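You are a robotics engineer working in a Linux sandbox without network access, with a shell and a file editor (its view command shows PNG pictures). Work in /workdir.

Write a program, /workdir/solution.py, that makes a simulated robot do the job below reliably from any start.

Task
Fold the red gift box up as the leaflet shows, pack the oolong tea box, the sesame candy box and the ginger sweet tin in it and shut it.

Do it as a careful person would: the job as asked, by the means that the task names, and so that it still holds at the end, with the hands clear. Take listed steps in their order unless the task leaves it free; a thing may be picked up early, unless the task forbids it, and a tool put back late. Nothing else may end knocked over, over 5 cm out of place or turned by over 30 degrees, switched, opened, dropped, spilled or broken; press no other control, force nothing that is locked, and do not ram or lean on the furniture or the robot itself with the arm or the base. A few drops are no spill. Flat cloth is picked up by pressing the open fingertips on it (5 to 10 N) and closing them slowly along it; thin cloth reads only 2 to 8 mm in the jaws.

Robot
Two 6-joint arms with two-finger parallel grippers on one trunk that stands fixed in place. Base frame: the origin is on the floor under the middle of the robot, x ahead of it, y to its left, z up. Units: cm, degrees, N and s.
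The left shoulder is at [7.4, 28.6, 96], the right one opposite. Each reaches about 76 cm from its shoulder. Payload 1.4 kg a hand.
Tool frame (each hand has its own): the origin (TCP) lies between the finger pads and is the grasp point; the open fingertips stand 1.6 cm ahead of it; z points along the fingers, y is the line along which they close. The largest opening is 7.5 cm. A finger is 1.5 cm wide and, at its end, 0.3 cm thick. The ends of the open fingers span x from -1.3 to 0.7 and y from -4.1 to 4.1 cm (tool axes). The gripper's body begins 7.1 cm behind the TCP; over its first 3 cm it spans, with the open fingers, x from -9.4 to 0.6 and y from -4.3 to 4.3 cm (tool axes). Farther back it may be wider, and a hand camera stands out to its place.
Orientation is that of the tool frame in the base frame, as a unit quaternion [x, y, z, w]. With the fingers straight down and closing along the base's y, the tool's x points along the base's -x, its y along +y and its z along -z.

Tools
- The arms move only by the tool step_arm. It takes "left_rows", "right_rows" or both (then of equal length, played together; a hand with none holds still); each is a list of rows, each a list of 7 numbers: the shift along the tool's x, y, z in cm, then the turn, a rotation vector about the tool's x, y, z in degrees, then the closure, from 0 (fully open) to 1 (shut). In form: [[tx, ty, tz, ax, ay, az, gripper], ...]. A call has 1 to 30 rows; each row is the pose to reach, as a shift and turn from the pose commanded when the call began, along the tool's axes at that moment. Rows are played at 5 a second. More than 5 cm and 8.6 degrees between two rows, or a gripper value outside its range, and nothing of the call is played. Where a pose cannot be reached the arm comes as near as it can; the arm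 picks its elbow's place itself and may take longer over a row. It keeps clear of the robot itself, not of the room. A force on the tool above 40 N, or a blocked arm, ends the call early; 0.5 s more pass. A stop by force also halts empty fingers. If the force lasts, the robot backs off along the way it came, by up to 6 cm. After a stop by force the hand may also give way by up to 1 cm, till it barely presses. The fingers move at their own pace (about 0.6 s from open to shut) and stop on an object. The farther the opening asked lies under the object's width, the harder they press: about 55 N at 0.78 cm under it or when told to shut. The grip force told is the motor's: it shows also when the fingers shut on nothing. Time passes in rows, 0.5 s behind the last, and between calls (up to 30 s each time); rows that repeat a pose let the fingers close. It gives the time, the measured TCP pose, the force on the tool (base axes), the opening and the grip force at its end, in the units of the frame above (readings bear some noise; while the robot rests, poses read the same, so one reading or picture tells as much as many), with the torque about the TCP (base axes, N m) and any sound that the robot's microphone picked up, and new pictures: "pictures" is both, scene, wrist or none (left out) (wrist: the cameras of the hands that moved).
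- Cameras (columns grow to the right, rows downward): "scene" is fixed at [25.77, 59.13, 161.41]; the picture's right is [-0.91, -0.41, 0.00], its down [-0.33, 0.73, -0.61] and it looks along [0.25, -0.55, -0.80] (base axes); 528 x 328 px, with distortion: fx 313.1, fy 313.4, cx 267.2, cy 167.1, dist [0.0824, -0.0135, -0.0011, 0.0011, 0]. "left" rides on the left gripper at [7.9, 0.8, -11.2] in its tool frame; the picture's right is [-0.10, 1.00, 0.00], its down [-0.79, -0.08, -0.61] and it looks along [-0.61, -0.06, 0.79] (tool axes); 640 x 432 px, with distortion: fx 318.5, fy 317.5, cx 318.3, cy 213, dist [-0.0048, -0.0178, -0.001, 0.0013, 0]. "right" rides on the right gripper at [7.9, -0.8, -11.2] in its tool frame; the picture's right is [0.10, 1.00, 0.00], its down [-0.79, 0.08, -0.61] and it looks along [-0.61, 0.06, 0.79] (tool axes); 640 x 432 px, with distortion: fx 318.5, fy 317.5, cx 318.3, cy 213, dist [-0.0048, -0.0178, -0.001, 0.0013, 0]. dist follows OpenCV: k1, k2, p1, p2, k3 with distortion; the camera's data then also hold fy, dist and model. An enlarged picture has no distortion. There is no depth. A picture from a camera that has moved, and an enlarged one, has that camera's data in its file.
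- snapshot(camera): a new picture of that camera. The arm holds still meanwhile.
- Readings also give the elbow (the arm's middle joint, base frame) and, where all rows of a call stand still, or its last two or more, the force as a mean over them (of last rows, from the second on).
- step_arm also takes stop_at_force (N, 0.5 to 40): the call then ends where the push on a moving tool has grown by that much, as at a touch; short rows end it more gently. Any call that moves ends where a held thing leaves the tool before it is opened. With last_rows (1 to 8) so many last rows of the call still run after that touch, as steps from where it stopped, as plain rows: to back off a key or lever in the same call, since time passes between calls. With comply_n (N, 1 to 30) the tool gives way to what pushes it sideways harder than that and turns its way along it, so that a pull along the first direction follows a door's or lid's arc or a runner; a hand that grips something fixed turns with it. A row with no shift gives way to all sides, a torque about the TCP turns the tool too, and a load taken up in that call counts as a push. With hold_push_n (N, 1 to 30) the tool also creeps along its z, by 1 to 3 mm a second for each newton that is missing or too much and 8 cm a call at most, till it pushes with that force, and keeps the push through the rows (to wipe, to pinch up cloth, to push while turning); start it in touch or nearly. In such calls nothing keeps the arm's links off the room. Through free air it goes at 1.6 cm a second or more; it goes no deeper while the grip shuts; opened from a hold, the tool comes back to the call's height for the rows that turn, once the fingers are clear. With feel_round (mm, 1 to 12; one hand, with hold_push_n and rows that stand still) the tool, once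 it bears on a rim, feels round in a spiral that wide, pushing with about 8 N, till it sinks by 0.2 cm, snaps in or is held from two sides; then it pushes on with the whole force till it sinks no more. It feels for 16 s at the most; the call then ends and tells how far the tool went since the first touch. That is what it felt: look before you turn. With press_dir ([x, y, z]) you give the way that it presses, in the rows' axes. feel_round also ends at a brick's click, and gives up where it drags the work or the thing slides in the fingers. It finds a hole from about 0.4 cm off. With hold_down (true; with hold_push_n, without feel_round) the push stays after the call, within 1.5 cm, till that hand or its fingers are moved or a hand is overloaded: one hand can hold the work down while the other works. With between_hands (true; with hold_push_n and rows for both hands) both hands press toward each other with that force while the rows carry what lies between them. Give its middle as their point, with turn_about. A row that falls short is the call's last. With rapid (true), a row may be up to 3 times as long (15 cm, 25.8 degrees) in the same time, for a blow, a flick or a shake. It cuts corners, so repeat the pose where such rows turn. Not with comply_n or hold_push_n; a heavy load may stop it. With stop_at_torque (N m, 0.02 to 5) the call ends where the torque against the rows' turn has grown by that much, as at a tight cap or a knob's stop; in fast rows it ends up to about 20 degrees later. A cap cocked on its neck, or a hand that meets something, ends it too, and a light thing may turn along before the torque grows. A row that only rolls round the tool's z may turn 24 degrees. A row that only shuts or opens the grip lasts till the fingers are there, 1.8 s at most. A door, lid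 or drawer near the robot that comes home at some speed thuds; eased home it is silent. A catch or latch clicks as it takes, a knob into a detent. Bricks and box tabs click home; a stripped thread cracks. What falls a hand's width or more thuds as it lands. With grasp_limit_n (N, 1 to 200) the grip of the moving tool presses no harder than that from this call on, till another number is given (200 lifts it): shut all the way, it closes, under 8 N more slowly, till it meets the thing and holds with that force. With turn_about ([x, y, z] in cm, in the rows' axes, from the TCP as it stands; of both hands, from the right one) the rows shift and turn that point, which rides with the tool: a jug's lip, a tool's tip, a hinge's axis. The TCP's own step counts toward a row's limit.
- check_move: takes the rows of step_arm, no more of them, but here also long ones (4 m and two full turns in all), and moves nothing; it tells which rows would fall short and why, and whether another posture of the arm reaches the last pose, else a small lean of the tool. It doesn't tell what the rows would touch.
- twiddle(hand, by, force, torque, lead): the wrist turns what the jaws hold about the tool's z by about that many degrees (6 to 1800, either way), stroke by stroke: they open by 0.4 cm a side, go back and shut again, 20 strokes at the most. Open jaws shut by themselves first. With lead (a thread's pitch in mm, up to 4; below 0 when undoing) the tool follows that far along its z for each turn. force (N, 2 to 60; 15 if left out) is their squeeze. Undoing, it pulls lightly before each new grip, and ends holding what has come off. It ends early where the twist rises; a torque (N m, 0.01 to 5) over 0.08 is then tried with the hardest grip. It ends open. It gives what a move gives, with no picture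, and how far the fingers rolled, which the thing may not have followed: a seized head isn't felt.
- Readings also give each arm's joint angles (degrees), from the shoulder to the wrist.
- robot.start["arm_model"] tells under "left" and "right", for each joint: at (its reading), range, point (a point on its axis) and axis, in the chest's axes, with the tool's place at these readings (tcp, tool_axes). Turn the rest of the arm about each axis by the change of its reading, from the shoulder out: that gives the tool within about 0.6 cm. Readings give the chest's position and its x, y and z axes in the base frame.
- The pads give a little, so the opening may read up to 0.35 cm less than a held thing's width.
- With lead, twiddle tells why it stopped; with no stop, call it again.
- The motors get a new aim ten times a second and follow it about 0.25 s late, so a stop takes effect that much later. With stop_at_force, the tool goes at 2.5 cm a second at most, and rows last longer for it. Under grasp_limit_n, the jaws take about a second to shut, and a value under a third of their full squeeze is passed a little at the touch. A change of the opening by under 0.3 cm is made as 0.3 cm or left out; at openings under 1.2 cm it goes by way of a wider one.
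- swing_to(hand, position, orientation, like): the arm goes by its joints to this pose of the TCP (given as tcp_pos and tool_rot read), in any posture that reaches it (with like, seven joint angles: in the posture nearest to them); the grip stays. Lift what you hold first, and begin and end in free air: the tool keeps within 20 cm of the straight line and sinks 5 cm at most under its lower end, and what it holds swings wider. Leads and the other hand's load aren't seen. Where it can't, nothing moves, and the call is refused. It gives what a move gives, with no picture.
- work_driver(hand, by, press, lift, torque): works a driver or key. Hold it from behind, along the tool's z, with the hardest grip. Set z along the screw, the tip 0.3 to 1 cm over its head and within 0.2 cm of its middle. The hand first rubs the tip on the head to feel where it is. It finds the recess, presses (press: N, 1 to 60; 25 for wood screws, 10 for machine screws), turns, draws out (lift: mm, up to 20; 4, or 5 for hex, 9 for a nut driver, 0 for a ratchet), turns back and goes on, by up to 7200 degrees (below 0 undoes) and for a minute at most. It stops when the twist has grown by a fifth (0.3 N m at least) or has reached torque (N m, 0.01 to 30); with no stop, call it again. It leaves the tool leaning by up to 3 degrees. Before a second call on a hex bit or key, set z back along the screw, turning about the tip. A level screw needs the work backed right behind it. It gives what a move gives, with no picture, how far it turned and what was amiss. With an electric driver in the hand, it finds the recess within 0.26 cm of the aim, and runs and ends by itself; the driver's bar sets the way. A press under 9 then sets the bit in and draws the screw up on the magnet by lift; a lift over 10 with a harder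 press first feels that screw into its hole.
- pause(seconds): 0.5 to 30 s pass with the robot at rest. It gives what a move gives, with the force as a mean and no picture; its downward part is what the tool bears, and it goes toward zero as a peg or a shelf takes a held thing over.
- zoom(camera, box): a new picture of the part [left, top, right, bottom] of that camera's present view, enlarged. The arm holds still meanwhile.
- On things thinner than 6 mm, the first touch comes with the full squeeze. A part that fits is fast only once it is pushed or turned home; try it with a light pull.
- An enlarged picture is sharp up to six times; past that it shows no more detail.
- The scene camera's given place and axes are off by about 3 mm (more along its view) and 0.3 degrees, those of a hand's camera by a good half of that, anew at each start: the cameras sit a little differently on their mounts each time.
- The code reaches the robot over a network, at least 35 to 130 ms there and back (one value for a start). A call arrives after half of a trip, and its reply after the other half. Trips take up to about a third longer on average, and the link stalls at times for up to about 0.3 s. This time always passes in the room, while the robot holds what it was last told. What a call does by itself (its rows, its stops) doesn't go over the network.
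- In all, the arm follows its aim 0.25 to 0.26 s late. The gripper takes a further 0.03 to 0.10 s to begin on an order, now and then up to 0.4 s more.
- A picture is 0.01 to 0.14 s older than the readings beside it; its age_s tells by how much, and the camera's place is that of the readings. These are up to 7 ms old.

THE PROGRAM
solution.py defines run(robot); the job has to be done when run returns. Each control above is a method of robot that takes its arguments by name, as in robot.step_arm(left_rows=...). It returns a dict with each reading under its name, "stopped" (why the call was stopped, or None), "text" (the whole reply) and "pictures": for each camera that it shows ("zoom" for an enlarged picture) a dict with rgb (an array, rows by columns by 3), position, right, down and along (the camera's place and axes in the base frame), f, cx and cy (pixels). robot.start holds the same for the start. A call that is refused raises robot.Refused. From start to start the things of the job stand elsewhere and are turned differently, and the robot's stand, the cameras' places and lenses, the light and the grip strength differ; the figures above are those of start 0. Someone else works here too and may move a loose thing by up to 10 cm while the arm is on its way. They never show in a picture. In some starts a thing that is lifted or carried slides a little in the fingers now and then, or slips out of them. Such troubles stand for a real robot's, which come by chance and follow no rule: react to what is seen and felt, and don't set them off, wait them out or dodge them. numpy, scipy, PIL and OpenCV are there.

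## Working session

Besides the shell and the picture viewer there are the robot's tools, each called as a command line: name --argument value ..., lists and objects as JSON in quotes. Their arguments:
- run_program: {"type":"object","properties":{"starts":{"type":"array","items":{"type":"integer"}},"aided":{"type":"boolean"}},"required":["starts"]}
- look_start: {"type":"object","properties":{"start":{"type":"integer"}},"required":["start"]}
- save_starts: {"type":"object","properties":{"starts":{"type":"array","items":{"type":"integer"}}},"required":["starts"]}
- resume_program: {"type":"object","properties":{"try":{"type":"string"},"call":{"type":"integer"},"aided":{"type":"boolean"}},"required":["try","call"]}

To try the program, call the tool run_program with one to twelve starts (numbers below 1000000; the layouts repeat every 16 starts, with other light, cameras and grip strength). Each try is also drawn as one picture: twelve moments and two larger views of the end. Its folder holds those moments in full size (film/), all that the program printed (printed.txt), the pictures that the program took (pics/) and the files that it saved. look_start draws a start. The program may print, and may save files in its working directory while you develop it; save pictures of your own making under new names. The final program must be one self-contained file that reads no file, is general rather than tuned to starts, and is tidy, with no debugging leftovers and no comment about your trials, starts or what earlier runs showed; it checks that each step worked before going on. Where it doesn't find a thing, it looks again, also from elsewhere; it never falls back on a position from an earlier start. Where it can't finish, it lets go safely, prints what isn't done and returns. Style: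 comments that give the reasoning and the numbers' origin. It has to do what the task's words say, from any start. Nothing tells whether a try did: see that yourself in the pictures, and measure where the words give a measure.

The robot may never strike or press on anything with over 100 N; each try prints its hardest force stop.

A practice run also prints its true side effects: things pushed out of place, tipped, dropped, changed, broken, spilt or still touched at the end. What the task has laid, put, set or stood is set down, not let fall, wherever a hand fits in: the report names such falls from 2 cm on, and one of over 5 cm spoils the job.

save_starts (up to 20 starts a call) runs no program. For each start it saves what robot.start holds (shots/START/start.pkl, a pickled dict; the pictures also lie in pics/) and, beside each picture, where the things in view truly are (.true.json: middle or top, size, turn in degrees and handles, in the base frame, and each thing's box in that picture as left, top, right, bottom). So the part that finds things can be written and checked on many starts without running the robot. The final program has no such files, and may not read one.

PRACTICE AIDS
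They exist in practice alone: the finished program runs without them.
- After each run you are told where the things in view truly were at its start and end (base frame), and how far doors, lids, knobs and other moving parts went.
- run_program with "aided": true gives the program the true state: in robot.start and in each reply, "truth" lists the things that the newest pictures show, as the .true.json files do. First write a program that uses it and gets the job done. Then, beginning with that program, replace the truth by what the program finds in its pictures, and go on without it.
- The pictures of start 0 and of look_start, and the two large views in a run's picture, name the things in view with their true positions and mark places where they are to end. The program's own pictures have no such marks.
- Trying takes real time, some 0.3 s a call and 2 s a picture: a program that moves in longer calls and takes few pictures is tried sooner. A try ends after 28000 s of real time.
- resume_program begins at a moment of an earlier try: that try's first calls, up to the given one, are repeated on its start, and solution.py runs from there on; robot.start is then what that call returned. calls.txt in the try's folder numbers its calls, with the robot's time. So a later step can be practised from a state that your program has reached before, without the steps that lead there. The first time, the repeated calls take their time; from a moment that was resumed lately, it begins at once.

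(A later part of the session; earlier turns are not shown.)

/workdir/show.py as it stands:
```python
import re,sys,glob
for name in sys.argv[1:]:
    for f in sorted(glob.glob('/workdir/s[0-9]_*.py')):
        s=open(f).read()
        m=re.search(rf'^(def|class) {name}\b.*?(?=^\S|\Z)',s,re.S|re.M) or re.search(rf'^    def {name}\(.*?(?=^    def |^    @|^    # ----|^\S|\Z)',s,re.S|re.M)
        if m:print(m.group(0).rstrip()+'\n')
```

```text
The box is folded, packed and shut.

start 224: the program ran to its end; ended at 1507 s after 932 calls; force stops 0; side effects: none; picture: runs/100_start224/film.png
truly, at the start (base frame, cm): red gift box middle [48.0, 7.3, 74.1], turned -5.0 degrees; oolong tea box middle [54.4, -26.2, 75.5], turned 125.0 degrees; red gift box inside top [48.1, 7.7, 74.3], turned -5.0 degrees; sesame candy box middle [48.2, -30.6, 75.3], turned 125.0 degrees; ginger sweet tin middle [41.9, -35.1, 75.3], turned 125.0 degrees; red gift box left outer wall middle [34.4, 8.7, 74.1], turned to 0.0 degrees (shut 90.0, open 0.0); red gift box left wall top middle [30.6, 9.0, 74.1], turned to 0.0 degrees (shut 90.0, open 0.0); red gift box left inner wall middle [27.0, 9.4, 74.1], turned to 0.0 degrees (shut 90.0, open 0.0); red gift box left front ear middle [34.3, -1.1, 74.1], turned to -0.0 degrees (shut 90.0, open 0.0); red gift box left back ear middle [36.2, 18.2, 74.1], turned to 0.0 degrees (shut 90.0, open 0.0); red gift box front wall middle [47.1, -2.4, 74.1], turned to 0.0 degrees (shut 90.0, open 0.0); red gift box back wall middle [49.0, 17.1, 74.1], turned to -0.0 degrees (shut 90.0, open 0.0); red gift box left lid wing middle [38.2, 27.9, 74.1], turned to 0.0 degrees (shut 90.0, open 0.0); gift tray middle [48.2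, -30.6, 74.7], turned 125.0 degrees; red gift box lid middle [49.9, 26.7, 74.1], turned to 0.0 degrees (shut 90.0, open 0.0); red gift box right outer wall middle [61.7, 6.0, 74.1], turned to 0.0 degrees (shut 90.0, open 0.0)
truly, at the end (base frame, cm): red gift box middle [41.0, 11.3, 74.1], turned -90.0 degrees; red gift box left wall top middle [41.1, 21.4, 81.0], turned to 88.5 degrees (shut 90.0, open 0.0); red gift box left outer wall middle [41.1, 21.7, 77.6], turned to 89.6 degrees (shut 90.0, open 0.0); red gift box left lid wing middle [41.2, 20.5, 78.2], turned to 90.2 degrees (shut 90.0, open 0.0); gift tray middle [48.2, -30.6, 74.7], turned 125.0 degrees; red gift box lid middle [41.1, 11.3, 80.7], turned to 91.5 degrees (shut 90.0, open 0.0); red gift box front wall middle [34.6, 11.4, 77.5], turned to 89.4 degrees (shut 90.0, open 0.0); red gift box tuck flap middle [34.9, 11.4, 77.4], turned to 88.1 degrees (shut 90.0, open 0.0); red gift box back wall middle [47.4, 11.3, 77.6], turned to 90.6 degrees (shut 90.0, open 0.0); red gift box right wall top middle [41.0, 1.3, 81.0], turned to 89.2 degrees (shut 90.0, open 0.0); red gift box right outer wall middle [41.0, 1.0, 77.6], turned to 89.6 degrees (shut 90.0, open 0.0); red gift box right inner wall middle [41.0, 1.7, 77.6], turned to 90.2 degrees (shut 90.0, open 0.0); red gift box right lid wing middle [41.1, 2.1, 78.2], turned to 89.2 degrees (shut 90.0, open 0.0)
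truly, parts that move: red gift box left outer wall turns from 90 (shut) to 0 (open) degrees: 0 at the start, 0 to 90.4 on the way, 89.6 at the end; red gift box left wall top turns from 90 (shut) to 0 (open) degrees: 0 at the start, 0 to 98.5 on the way, 88.5 at the end; red gift box left inner wall turns from 90 (shut) to 0 (open) degrees: 0 at the start, 0 to 110.7 on the way, 90.9 at the end; red gift box left front ear turns from 90 (shut) to 0 (open) degrees: -0 at the start, -14.9 to 147.3 on the way, 89.6 at the end; red gift box left back ear turns from 90 (shut) to 0 (open) degrees: 0 at the start, -68.7 to 157.8 on the way, 89.6 at the end; red gift box front wall turns from 90 (shut) to 0 (open) degrees: 0 at the start, 0 to 142.1 on the way, 89.4 at the end; red gift box back wall turns from 90 (shut) to 0 (open) degrees: -0 at the start, -0 to 159.2 on the way, 90.6 at the end; red gift box left lid wing turns from 90 (shut) to 0 (open) degrees: 0 at the start, 0 to 150.9 on the way, 90.2 at the end
The box is folded, packed and shut.

start 225: the program ran to its end; ended at 93 s after 85 calls; force stops 0; side effects: none; picture: runs/100_start225/film.png
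truly, at the start (base frame, cm): red gift box middle [33.3, 17.7, 74.1], turned -101.0 degrees; oolong tea box middle [49.1, -23.4, 75.5], turned 18.0 degrees; red gift box inside top [33.7, 17.6, 74.3], turned -101.0 degrees; sesame candy box middle [46.8, -16.1, 75.3], turned 18.0 degrees; ginger sweet tin middle [44.4, -8.7, 75.3], turned 18.0 degrees; red gift box back wall middle [42.9, 15.8, 74.1], turned to -0.0 degrees (shut 90.0, open 0.0); red gift box front wall middle [23.7, 19.6, 74.1], turned to 0.0 degrees (shut 90.0, open 0.0); red gift box left outer wall middle [35.9, 31.2, 74.1], turned to 0.0 degrees (shut 90.0, open 0.0); red gift box left back ear middle [45.2, 28.4, 74.1], turned to 0.0 degrees (shut 90.0, open 0.0); red gift box left front ear middle [26.3, 32.2, 74.1], turned to -0.0 degrees (shut 90.0, open 0.0); red gift box left wall top middle [36.6, 34.8, 74.1], turned to 0.0 degrees (shut 90.0, open 0.0); red gift box right outer wall middle [30.6, 4.2, 74.1], turned to 0.0 degrees (shut 90.0, open 0.0); red gift box right back ear middle [40.3, 3.2, 74.1], turned to 0.0 degrees (shut 90.0, open 0.0); red gift box right front ear middle [21.3, 6.9, 74.1], turned to -0.0 degrees (shut 90.0, open 0.0); red gift box lid middle [52.3, 13.9, 74.1], turned to 0.0 degrees (shut 90.0, open 0.0); red gift box left inner wall middle [37.4, 38.4, 74.1], turned to 0.0 degrees (shut 90.0, open 0.0)
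truly, at the end (base frame, cm): red gift box middle [30.7, 22.8, 74.2], turned -79.0 degrees; oolong tea box middle [49.1, -23.4, 75.5], turned 18.0 degrees; red gift box inside top [31.1, 22.9, 74.3], turned -79.0 degrees; sesame candy box middle [46.8, -16.1, 75.3], turned 18.0 degrees; ginger sweet tin middle [44.4, -8.7, 75.3], turned 18.0 degrees; red gift box left back ear middle [37.6, 37.4, 74.2], turned to 0.2 degrees (shut 90.0, open 0.0); red gift box left outer wall middle [28.0, 36.3, 74.2], turned to -0.0 degrees (shut 90.0, open 0.0); red gift box left wall top middle [27.3, 40.0, 74.2], turned to 0.0 degrees (shut 90.0, open 0.0); red gift box left inner wall middle [26.5, 43.6, 74.2], turned to 0.0 degrees (shut 90.0, open 0.0); red gift box left lid wing middle [47.5, 38.2, 74.2], turned to 0.0 degrees (shut 90.0, open 0.0); red gift box left front ear middle [18.7, 33.6, 74.2], turned to 0.0 degrees (shut 90.0, open 0.0); red gift box back wall middle [40.3, 24.8, 74.2], turned to -0.0 degrees (shut 90.0, open 0.0); gift tray middle [46.8, -16.1, 74.7], turned 18.0 degrees; red gift box lid middle [49.7, 26.6, 74.2], turned to 0.0 degrees (shut 90.0, open 0.0); red gift box front wall middle [21.1, 20.9, 74.2], turned to -0.0 degrees (shut 90.0, open 0.0); red gift box tuck flap middle [58.8, 28.4, 74.2], turned to 0.0 degrees (shut 90.0, open 0.0)
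truly, parts that move: red gift box back wall turns from 90 (shut) to 0 (open) degrees: -0 at the start, -0 to -0 on the way, -0 at the end; red gift box front wall turns from 90 (shut) to 0 (open) degrees: 0 at the start, 0 to 0 on the way, -0 at the end; red gift box left outer wall turns from 90 (shut) to 0 (open) degrees: 0 at the start, 0 to 0.1 on the way, -0 at the end; red gift box left back ear turns from 90 (shut) to 0 (open) degrees: 0 at the start, 0 to 0.2 on the way, 0.2 at the end; red gift box left front ear turns from 90 (shut) to 0 (open) degrees: -0 at the start, -0 to -0 on the way, 0 at the end; red gift box left wall top turns from 90 (shut) to 0 (open) degrees: 0 at the start, 0 to 0 on the way, 0 at the end; red gift box right outer wall turns from 90 (shut) to 0 (open) degrees: 0 at the start, 0 to 0 on the way, 0 at the end; red gift box right back ear turns from 90 (shut) to 0 (open) degrees: 0 at the start, 0 to 0.1 on the way, 0 at the end
Giving up: the blank lies out of reach. Not done: lay the blank out; raise the front wall; raise the back wall; fold the ears in on the right; lock the side wall on the right; fold the ears in on the left; lock the side wall on the left; fold the lid's tuck flap; set the box ready for packing; pack the oolong tea box; pack the sesame candy box; pack the ginger sweet tin; set the things clear of the lid's wings; fold the lid's left wing; fold the lid's right wing; shut the lid.

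start 226: the program ran to its end; ended at 1435 s after 923 calls; force stops 0; side effects: none; picture: runs/100_start226/film.png
truly, at the start (base frame, cm): red gift box middle [37.0, 13.0, 74.1], turned -45.0 degrees; oolong tea box middle [40.7, -19.0, 75.5], turned -164.0 degrees; red gift box inside top [37.3, 13.3, 74.3], turned -45.0 degrees; sesame candy box middle [42.8, -26.3, 75.3], turned -164.0 degrees; ginger sweet tin middle [44.9, -33.8, 75.3], turned -164.0 degrees; red gift box front wall middle [30.1, 6.2, 74.1], turned to 0.0 degrees (shut 90.0, open 0.0); gift tray middle [42.8, -26.3, 74.7], turned -164.0 degrees; red gift box left front ear middle [21.1, 15.4, 74.1], turned to -0.0 degrees (shut 90.0, open 0.0); red gift box right front ear middle [39.2, -2.9, 74.1], turned to -0.0 degrees (shut 90.0, open 0.0); red gift box left outer wall middle [27.4, 22.8, 74.1], turned to 0.0 degrees (shut 90.0, open 0.0); red gift box right outer wall middle [46.7, 3.3, 74.1], turned to 0.0 degrees (shut 90.0, open 0.0); red gift box back wall middle [44.0, 19.9, 74.1], turned to -0.0 degrees (shut 90.0, open 0.0); red gift box left wall top middle [24.7, 25.5, 74.1], turned to 0.0 degrees (shut 90.0, open 0.0); red gift box right wall top middle [49.3, 0.6, 74.1], turned to 0.0 degrees (shut 90.0, open 0.0); red gift box left back ear middle [34.8, 29.0, 74.1], turned to 0.0 degrees (shut 90.0, open 0.0); red gift box right back ear middle [52.9, 10.7, 74.1], turned to 0.0 degrees (shut 90.0, open 0.0)
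truly, at the end (base frame, cm): red gift box middle [41.3, 11.7, 74.1], turned -90.0 degrees; gift tray middle [43.3, -25.9, 74.7], turned -165.0 degrees; red gift box left wall top middle [41.3, 21.7, 81.0], turned to 82.0 degrees (shut 90.0, open 0.0); red gift box left front ear middle [37.8, 21.7, 77.5], turned to 89.6 degrees (shut 90.0, open 0.0); red gift box left outer wall middle [41.3, 22.0, 77.6], turned to 89.6 degrees (shut 90.0, open 0.0); red gift box left lid wing middle [41.4, 20.9, 78.2], turned to 89.2 degrees (shut 90.0, open 0.0); red gift box left inner wall middle [41.3, 21.3, 77.7], turned to 97.4 degrees (shut 90.0, open 0.0); red gift box lid middle [41.4, 11.7, 80.7], turned to 91.1 degrees (shut 90.0, open 0.0); red gift box front wall middle [34.9, 11.6, 77.5], turned to 89.4 degrees (shut 90.0, open 0.0); red gift box tuck flap middle [35.2, 11.7, 77.4], turned to 88.5 degrees (shut 90.0, open 0.0); red gift box right wall top middle [41.3, 1.6, 81.0], turned to 82.9 degrees (shut 90.0, open 0.0); red gift box back wall middle [47.7, 11.7, 77.6], turned to 91.0 degrees (shut 90.0, open 0.0); red gift box right outer wall middle [41.3, 1.3, 77.6], turned to 89.6 degrees (shut 90.0, open 0.0); red gift box right inner wall middle [41.3, 2.0, 77.7], turned to 96.4 degrees (shut 90.0, open 0.0); red gift box right lid wing middle [41.4, 2.6, 78.2], turned to 92.2 degrees (shut 90.0, open 0.0)
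truly, parts that move: red gift box front wall turns from 90 (shut) to 0 (open) degrees: 0 at the start, 0 to 144.3 on the way, 89.4 at the end; red gift box left front ear turns from 90 (shut) to 0 (open) degrees: -0 at the start, -21.7 to 148.7 on the way, 89.6 at the end; red gift box right front ear turns from 90 (shut) to 0 (open) degrees: -0 at the start, -21.7 to 154.4 on the way, 89.6 at the end; red gift box left outer wall turns from 90 (shut) to 0 (open) degrees: 0 at the start, 0 to 90.4 on the way, 89.6 at the end; red gift box right outer wall turns from 90 (shut) to 0 (open) degrees: 0 at the start, 0 to 90.5 on the way, 89.6 at the end; red gift box back wall turns from 90 (shut) to 0 (open) degrees: -0 at the start, -0 to 156.4 on the way, 91 at the end; red gift box left wall top turns from 90 (shut) to 0 (open) degrees: 0 at the start, 0 to 95.9 on the way, 82 at the end; red gift box right wall top turns from 90 (shut) to 0 (open) degrees: 0 at the start, -0.1 to 84.7 on the way, 82.9 at the end
The box is folded, packed and shut.

start 227: the program ran to its end; ended at 1411 s after 851 calls; force stops 0; side effects: none; picture: runs/100_start227/film.png
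truly, at the start (base frame, cm): red gift box middle [49.9, 13.1, 74.1], turned 10.0 degrees; oolong tea box middle [56.5, -9.6, 75.5], turned 102.0 degrees; red gift box inside top [49.8, 13.5, 74.3], turned 10.0 degrees; sesame candy box middle [49.0, -11.2, 75.3], turned 102.0 degrees; ginger sweet tin middle [41.4, -12.7, 75.3], turned 102.0 degrees; red gift box left wall top middle [32.7, 10.0, 74.1], turned to 0.0 degrees (shut 90.0, open 0.0); red gift box left inner wall middle [29.1, 9.3, 74.1], turned to 0.0 degrees (shut 90.0, open 0.0); red gift box left outer wall middle [36.4, 10.7, 74.1], turned to 0.0 degrees (shut 90.0, open 0.0); red gift box left back ear middle [35.5, 20.3, 74.1], turned to 0.0 degrees (shut 90.0, open 0.0); red gift box left front ear middle [38.9, 1.3, 74.1], turned to -0.0 degrees (shut 90.0, open 0.0); red gift box left lid wing middle [34.9, 30.2, 74.1], turned to 0.0 degrees (shut 90.0, open 0.0); gift tray middle [49.0, -11.2, 74.7], turned 102.0 degrees; red gift box back wall middle [48.1, 22.8, 74.1], turned to -0.0 degrees (shut 90.0, open 0.0); red gift box front wall middle [51.6, 3.5, 74.1], turned to 0.0 degrees (shut 90.0, open 0.0); red gift box lid middle [46.4, 32.2, 74.1], turned to 0.0 degrees (shut 90.0, open 0.0); red gift box tuck flap middle [44.8, 41.4, 74.1], turned to -0.0 degrees (shut 90.0, open 0.0)
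truly, at the end (base frame, cm): red gift box middle [41.0, 11.9, 74.1], turned -91.0 degrees; red gift box left wall top middle [41.2, 21.9, 81.0], turned to 85.7 degrees (shut 90.0, open 0.0); red gift box left outer wall middle [41.2, 22.2, 77.6], turned to 89.6 degrees (shut 90.0, open 0.0); red gift box left lid wing middle [41.2, 21.1, 78.2], turned to 90.3 degrees (shut 90.0, open 0.0); red gift box left inner wall middle [41.2, 21.5, 77.7], turned to 93.7 degrees (shut 90.0, open 0.0); red gift box lid middle [41.1, 11.9, 80.7], turned to 91.4 degrees (shut 90.0, open 0.0); red gift box front wall middle [34.6, 12.0, 77.5], turned to 89.4 degrees (shut 90.0, open 0.0); red gift box tuck flap middle [34.9, 12.0, 77.4], turned to 88.2 degrees (shut 90.0, open 0.0); gift tray middle [49.7, -10.7, 74.7], turned 100.0 degrees; red gift box right wall top middle [40.9, 1.9, 81.0], turned to 89.2 degrees (shut 90.0, open 0.0); red gift box back wall middle [47.4, 11.8, 77.6], turned to 90.7 degrees (shut 90.0, open 0.0); red gift box right outer wall middle [40.9, 1.5, 77.6], turned to 89.6 degrees (shut 90.0, open 0.0); red gift box right inner wall middle [40.9, 2.2, 77.6], turned to 90.2 degrees (shut 90.0, open 0.0); red gift box right lid wing middle [41.0, 2.9, 78.2], turned to 94.6 degrees (shut 90.0, open 0.0)
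truly, parts that move: red gift box left wall top turns from 90 (shut) to 0 (open) degrees: 0 at the start, 0 to 98.9 on the way, 85.7 at the end; red gift box left inner wall turns from 90 (shut) to 0 (open) degrees: 0 at the start, 0 to 111 on the way, 93.7 at the end; red gift box left outer wall turns from 90 (shut) to 0 (open) degrees: 0 at the start, 0 to 90.4 on the way, 89.6 at the end; red gift box left back ear turns from 90 (shut) to 0 (open) degrees: 0 at the start, -74.7 to 158.7 on the way, 89.6 at the end; red gift box left front ear turns from 90 (shut) to 0 (open) degrees: -0 at the start, -8.8 to 147.2 on the way, 89.6 at the end; red gift box left lid wing turns from 90 (shut) to 0 (open) degrees: 0 at the start, 0 to 151 on the way, 90.3 at the end; red gift box back wall turns from 90 (shut) to 0 (open) degrees: -0 at the start, -0 to 161.2 on the way, 90.7 at the end; red gift box front wall turns from 90 (shut) to 0 (open) degrees: 0 at the start, 0 to 139.2 on the way, 89.4 at the end
The box is folded, packed and shut.

start 228: the program ran to its end; ended at 1506 s after 965 calls; force stops 0; side effects: none; picture: runs/100_start228/film.png
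truly, at the start (base frame, cm): red gift box middle [36.2, 15.2, 74.1], turned -87.0 degrees; oolong tea box middle [56.4, -20.7, 75.5], turned 97.0 degrees; red gift box inside top [36.6, 15.2, 74.3], turned -87.0 degrees; sesame candy box middle [48.9, -21.7, 75.3], turned 97.0 degrees; ginger sweet tin middle [41.2, -22.7, 75.3], turned 97.0 degrees; red gift box right front ear middle [27.2, 1.8, 74.1], turned to -0.0 degrees (shut 90.0, open 0.0); red gift box front wall middle [26.4, 14.6, 74.1], turned to 0.0 degrees (shut 90.0, open 0.0); red gift box right outer wall middle [36.9, 1.4, 74.1], turned to 0.0 degrees (shut 90.0, open 0.0); red gift box right wall top middle [37.1, -2.3, 74.1], turned to 0.0 degrees (shut 90.0, open 0.0); red gift box right inner wall middle [37.3, -6.0, 74.1], turned to 0.0 degrees (shut 90.0, open 0.0); red gift box right back ear middle [46.5, 2.8, 74.1], turned to 0.0 degrees (shut 90.0, open 0.0); red gift box left front ear middle [25.8, 27.5, 74.1], turned to -0.0 degrees (shut 90.0, open 0.0); red gift box back wall middle [46.0, 15.7, 74.1], turned to -0.0 degrees (shut 90.0, open 0.0); red gift box left outer wall middle [35.5, 28.9, 74.1], turned to 0.0 degrees (shut 90.0, open 0.0); red gift box left wall top middle [35.3, 32.6, 74.1], turned to 0.0 degrees (shut 90.0, open 0.0); red gift box left back ear middle [45.2, 28.5, 74.1], turned to 0.0 degrees (shut 90.0, open 0.0)
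truly, at the end (base frame, cm): red gift box middle [41.7, 11.0, 74.1], turned -91.0 degrees; red gift box left wall top middle [41.8, 21.0, 81.0], turned to 79.0 degrees (shut 90.0, open 0.0); red gift box left outer wall middle [41.8, 21.3, 77.6], turned to 89.7 degrees (shut 90.0, open 0.0); red gift box left inner wall middle [41.8, 20.6, 77.7], turned to 100.3 degrees (shut 90.0, open 0.0); red gift box left lid wing middle [41.9, 20.1, 78.2], turned to 92.3 degrees (shut 90.0, open 0.0); gift tray middle [49.0, -21.7, 74.7], turned 97.0 degrees; red gift box lid middle [41.8, 11.0, 80.7], turned to 91.5 degrees (shut 90.0, open 0.0); red gift box front wall middle [35.3, 11.0, 77.5], turned to 89.4 degrees (shut 90.0, open 0.0); red gift box tuck flap middle [35.6, 11.0, 77.4], turned to 88.1 degrees (shut 90.0, open 0.0); red gift box right wall top middle [41.6, 0.9, 81.0], turned to 84.7 degrees (shut 90.0, open 0.0); red gift box back wall middle [48.1, 10.9, 77.6], turned to 90.6 degrees (shut 90.0, open 0.0); red gift box right outer wall middle [41.6, 0.6, 77.6], turned to 89.6 degrees (shut 90.0, open 0.0); red gift box right inner wall middle [41.6, 1.3, 77.7], turned to 94.6 degrees (shut 90.0, open 0.0); red gift box right lid wing middle [41.7, 1.8, 78.2], turned to 91.0 degrees (shut 90.0, open 0.0)
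truly, parts that move: red gift box right front ear turns from 90 (shut) to 0 (open) degrees: -0 at the start, -17.3 to 157.2 on the way, 89.6 at the end; red gift box front wall turns from 90 (shut) to 0 (open) degrees: 0 at the start, 0 to 142.7 on the way, 89.4 at the end; red gift box right outer wall turns from 90 (shut) to 0 (open) degrees: 0 at the start, 0 to 90.5 on the way, 89.6 at the end; red gift box right wall top turns from 90 (shut) to 0 (open) degrees: 0 at the start, -0.2 to 86.6 on the way, 84.7 at the end; red gift box right inner wall turns from 90 (shut) to 0 (open) degrees: 0 at the start, 0 to 138.7 on the way, 94.6 at the end; red gift box right back ear turns from 90 (shut) to 0 (open) degrees: 0 at the start, -75.1 to 151.6 on the way, 89.6 at the end; red gift box left front ear turns from 90 (shut) to 0 (open) degrees: -0 at the start, -17.3 to 147.2 on the way, 89.6 at the end; red gift box back wall turns from 90 (shut) to 0 (open) degrees: -0 at the start, -0 to 161.3 on the way, 90.6 at the end
The box is folded, packed and shut.

start 229: the program ran to its end; ended at 1662 s after 1058 calls; force stops 0; side effects: none; picture: runs/100_start229/film.png
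truly, at the start (base frame, cm): red gift box middle [40.8, 11.5, 74.1], turned -77.0 degrees; oolong tea box middle [40.5, -36.4, 75.5], turned 5.0 degrees; red gift box inside top [41.2, 11.6, 74.3], turned -77.0 degrees; sesame candy box middle [39.8, -28.9, 75.3], turned 5.0 degrees; ginger sweet tin middle [39.1, -21.1, 75.3], turned 5.0 degrees; red gift box front wall middle [31.3, 9.3, 74.1], turned to 0.0 degrees (shut 90.0, open 0.0); gift tray middle [39.8, -28.9, 74.7], turned 5.0 degrees; red gift box right front ear middle [34.3, -3.2, 74.1], turned to -0.0 degrees (shut 90.0, open 0.0); red gift box left front ear middle [28.5, 21.8, 74.1], turned to -0.0 degrees (shut 90.0, open 0.0); red gift box right outer wall middle [43.9, -1.9, 74.1], turned to 0.0 degrees (shut 90.0, open 0.0); red gift box right inner wall middle [45.6, -9.1, 74.1], turned to 0.0 degrees (shut 90.0, open 0.0); red gift box left outer wall middle [37.7, 24.9, 74.1], turned to 0.0 degrees (shut 90.0, open 0.0); red gift box right wall top middle [44.7, -5.6, 74.1], turned to 0.0 degrees (shut 90.0, open 0.0); red gift box back wall middle [50.3, 13.7, 74.1], turned to -0.0 degrees (shut 90.0, open 0.0); red gift box left wall top middle [36.8, 28.5, 74.1], turned to 0.0 degrees (shut 90.0, open 0.0); red gift box right back ear middle [53.1, 1.1, 74.1], turned to 0.0 degrees (shut 90.0, open 0.0)
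truly, at the end (base frame, cm): red gift box middle [40.4, 11.6, 74.1], turned -90.0 degrees; gift tray middle [39.8, -28.9, 74.7], turned 5.0 degrees; red gift box left wall top middle [40.4, 21.6, 81.0], turned to 89.6 degrees (shut 90.0, open 0.0); red gift box left outer wall middle [40.4, 21.9, 77.6], turned to 89.6 degrees (shut 90.0, open 0.0); red gift box left lid wing middle [40.5, 20.7, 78.2], turned to 90.2 degrees (shut 90.0, open 0.0); red gift box lid middle [40.5, 11.6, 80.7], turned to 91.5 degrees (shut 90.0, open 0.0); red gift box front wall middle [33.9, 11.6, 77.5], turned to 89.4 degrees (shut 90.0, open 0.0); red gift box tuck flap middle [34.3, 11.6, 77.4], turned to 88.1 degrees (shut 90.0, open 0.0); red gift box back wall middle [46.7, 11.6, 77.6], turned to 90.6 degrees (shut 90.0, open 0.0); red gift box right wall top middle [40.4, 1.5, 81.0], turned to 89.1 degrees (shut 90.0, open 0.0); red gift box right outer wall middle [40.4, 1.2, 77.6], turned to 89.6 degrees (shut 90.0, open 0.0); red gift box right inner wall middle [40.4, 1.9, 77.6], turned to 90.3 degrees (shut 90.0, open 0.0); red gift box right lid wing middle [40.5, 2.4, 78.2], turned to 91.0 degrees (shut 90.0, open 0.0)
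truly, parts that move: red gift box front wall turns from 90 (shut) to 0 (open) degrees: 0 at the start, 0 to 141.2 on the way, 89.4 at the end; red gift box right front ear turns from 90 (shut) to 0 (open) degrees: -0 at the start, -13.1 to 154.6 on the way, 89.6 at the end; red gift box left front ear turns from 90 (shut) to 0 (open) degrees: -0 at the start, -13.1 to 168.6 on the way, 89.6 at the end; red gift box right outer wall turns from 90 (shut) to 0 (open) degrees: 0 at the start, -1.5 to 90.5 on the way, 89.6 at the end; red gift box right inner wall turns from 90 (shut) to 0 (open) degrees: 0 at the start, 0 to 110.5 on the way, 90.3 at the end; red gift box left outer wall turns from 90 (shut) to 0 (open) degrees: 0 at the start, 0 to 90.5 on the way, 89.6 at the end; red gift box right wall top turns from 90 (shut) to 0 (open) degrees: 0 at the start, -0.1 to 99.1 on the way, 89.1 at the end; red gift box back wall turns from 90 (shut) to 0 (open) degrees: -0 at the start, -0 to 160.8 on the way, 90.6 at the end
The box is folded, packed and shut.

start 230: the program ran to its end; ended at 1424 s after 878 calls; force stops 0; side effects: none; picture: runs/100_start230/film.png
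truly, at the start (base frame, cm): red gift box middle [37.0, 29.0, 74.1], turned -52.0 degrees; oolong tea box middle [58.6, -10.9, 75.5], turned 132.0 degrees; red gift box inside top [37.3, 29.2, 74.3], turned -52.0 degrees; sesame candy box middle [52.9, -16.0, 75.3], turned 132.0 degrees; ginger sweet tin middle [47.1, -21.2, 75.3], turned 132.0 degrees; red gift box right front ear middle [37.4, 12.9, 74.1], turned to -0.0 degrees (shut 90.0, open 0.0); red gift box front wall middle [29.3, 22.9, 74.1], turned to 0.0 degrees (shut 90.0, open 0.0); red gift box right outer wall middle [45.5, 18.2, 74.1], turned to 0.0 degrees (shut 90.0, open 0.0); red gift box right wall top middle [47.8, 15.2, 74.1], turned to 0.0 degrees (shut 90.0, open 0.0); red gift box right inner wall middle [50.1, 12.4, 74.1], turned to 0.0 degrees (shut 90.0, open 0.0); red gift box right back ear middle [52.5, 24.9, 74.1], turned to 0.0 degrees (shut 90.0, open 0.0); red gift box back wall middle [44.7, 35.0, 74.1], turned to -0.0 degrees (shut 90.0, open 0.0); red gift box left front ear middle [21.4, 33.1, 74.1], turned to -0.0 degrees (shut 90.0, open 0.0); red gift box left outer wall middle [28.4, 39.8, 74.1], turned to 0.0 degrees (shut 90.0, open 0.0); red gift box left wall top middle [26.1, 42.7, 74.1], turned to 0.0 degrees (shut 90.0, open 0.0); red gift box left back ear middle [36.6, 45.1, 74.1], turned to 0.0 degrees (shut 90.0, open 0.0)
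truly, at the end (base frame, cm): red gift box middle [40.2, 12.2, 74.1], turned -91.0 degrees; red gift box left wall top middle [40.4, 22.2, 81.0], turned to 80.3 degrees (shut 90.0, open 0.0); red gift box left outer wall middle [40.4, 22.5, 77.6], turned to 89.7 degrees (shut 90.0, open 0.0); red gift box left inner wall middle [40.4, 21.8, 77.7], turned to 99.0 degrees (shut 90.0, open 0.0); red gift box left lid wing middle [40.5, 21.3, 78.2], turned to 91.0 degrees (shut 90.0, open 0.0); red gift box lid middle [40.3, 12.2, 80.7], turned to 91.5 degrees (shut 90.0, open 0.0); red gift box front wall middle [33.8, 12.3, 77.5], turned to 89.4 degrees (shut 90.0, open 0.0); red gift box tuck flap middle [34.1, 12.3, 77.4], turned to 88.1 degrees (shut 90.0, open 0.0); gift tray middle [53.0, -15.9, 74.7], turned 132.0 degrees; red gift box back wall middle [46.6, 12.1, 77.6], turned to 90.6 degrees (shut 90.0, open 0.0); red gift box right wall top middle [40.1, 2.2, 81.0], turned to 83.1 degrees (shut 90.0, open 0.0); red gift box right front ear middle [36.6, 2.2, 77.5], turned to 89.6 degrees (shut 90.0, open 0.0); red gift box right outer wall middle [40.1, 1.8, 77.6], turned to 89.6 degrees (shut 90.0, open 0.0); red gift box right inner wall middle [40.1, 2.6, 77.7], turned to 96.2 degrees (shut 90.0, open 0.0); red gift box right lid wing middle [40.2, 3.0, 78.2], turned to 90.5 degrees (shut 90.0, open 0.0)
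truly, parts that move: red gift box right front ear turns from 90 (shut) to 0 (open) degrees: -0 at the start, -21.5 to 155 on the way, 89.6 at the end; red gift box front wall turns from 90 (shut) to 0 (open) degrees: 0 at the start, 0 to 144.3 on the way, 89.4 at the end; red gift box right outer wall turns from 90 (shut) to 0 (open) degrees: 0 at the start, 0 to 90.5 on the way, 89.6 at the end; red gift box right wall top turns from 90 (shut) to 0 (open) degrees: 0 at the start, -0.1 to 85.3 on the way, 83.1 at the end; red gift box right inner wall turns from 90 (shut) to 0 (open) degrees: 0 at the start, 0 to 138.5 on the way, 96.2 at the end; red gift box right back ear turns from 90 (shut) to 0 (open) degrees: 0 at the start, -75.2 to 152.4 on the way, 89.6 at the end; red gift box back wall turns from 90 (shut) to 0 (open) degrees: -0 at the start, -0 to 161.3 on the way, 90.6 at the end; red gift box left front ear turns from 90 (shut) to 0 (open) degrees: -0 at the start, -21.5 to 148.2 on the way, 89.6 at the end
The box is folded, packed and shut.
```

```bash
cd /workdir && cmp solution.py old/solution_100.py && echo same; ls runs/100_start225 runs/100_start225/pics | head -40; cat runs/100_start225/printed.txt | cut -c1-200; for s in 221 222 223 224 226 227 228 229 230; do echo $s $(grep -c -i click runs/100_start$s/calls.txt); done; head -5 runs/100_start228/calls.txt | cut -c1-300; python3 show.py lay_out
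```

```text
same
runs/100_start225:
calls.txt
film
film.png
pics
printed.txt
solution.py

runs/100_start225/pics:
000_left.json
000_left.png
000_right.json
000_right.png
000_scene.json
000_scene.png
003_scene.json
003_scene.png
004_scene.json
004_scene.png
005_left.json
005_left.png
006_right.json
006_right.png
007_zoom.json
007_zoom.png
021_scene.json
021_scene.png
022_left.json
022_left.png
023_right.json
023_right.png
024_zoom.json
024_zoom.png
037_scene.json
037_scene.png
038_left.json
038_left.png
039_right.json
039_right.png
040_zoom.json
Giving up: the blank lies out of reach. Not done: lay the blank out; raise the front wall; raise the back wall; fold the ears in on the right; lock the side wall on the right; fold the ears in on the 
221 0
222 0
223 0
224 0
226 0
227 0
228 0
229 0
230 0
1 3.7 s step_arm
2 6.3 s step_arm
3 6.4 s snapshot
4 6.7 s snapshot
5 6.8 s snapshot
def lay_out(b):
    """Bring the blank before the robot with its lid to the left, so that each hand has a wall."""
    survey(b)
    goal = b.home = wall_place(b)
    slips = np.zeros((len(NOTCHES), len(NOTCHES)))
    for _ in range(22):
        if np.abs((goal - b.box.place) / (1.5, 1.5, 4.5)).max() < 1:
            break
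        way = way_to(b, goal)
        aim = next((p for p in way if np.abs((p - b.box.place) / (2.5, 2.5, 9)).max() > 1), goal)
        start, (tracks, notches, end) = b.box.place, drag_tracks(b, aim, slips)
        drag(b, tracks)
        if not find_blank(b):
            survey(b)
        slips[notches] += apart_by(b.box.place, end) > .65 * apart_by(start, end)
    if np.abs((goal - b.box.place) / (3, 3, 9)).max() > 1:
        raise Stuck('the blank does not follow the fingers')
    b.park('left', 'right')
```

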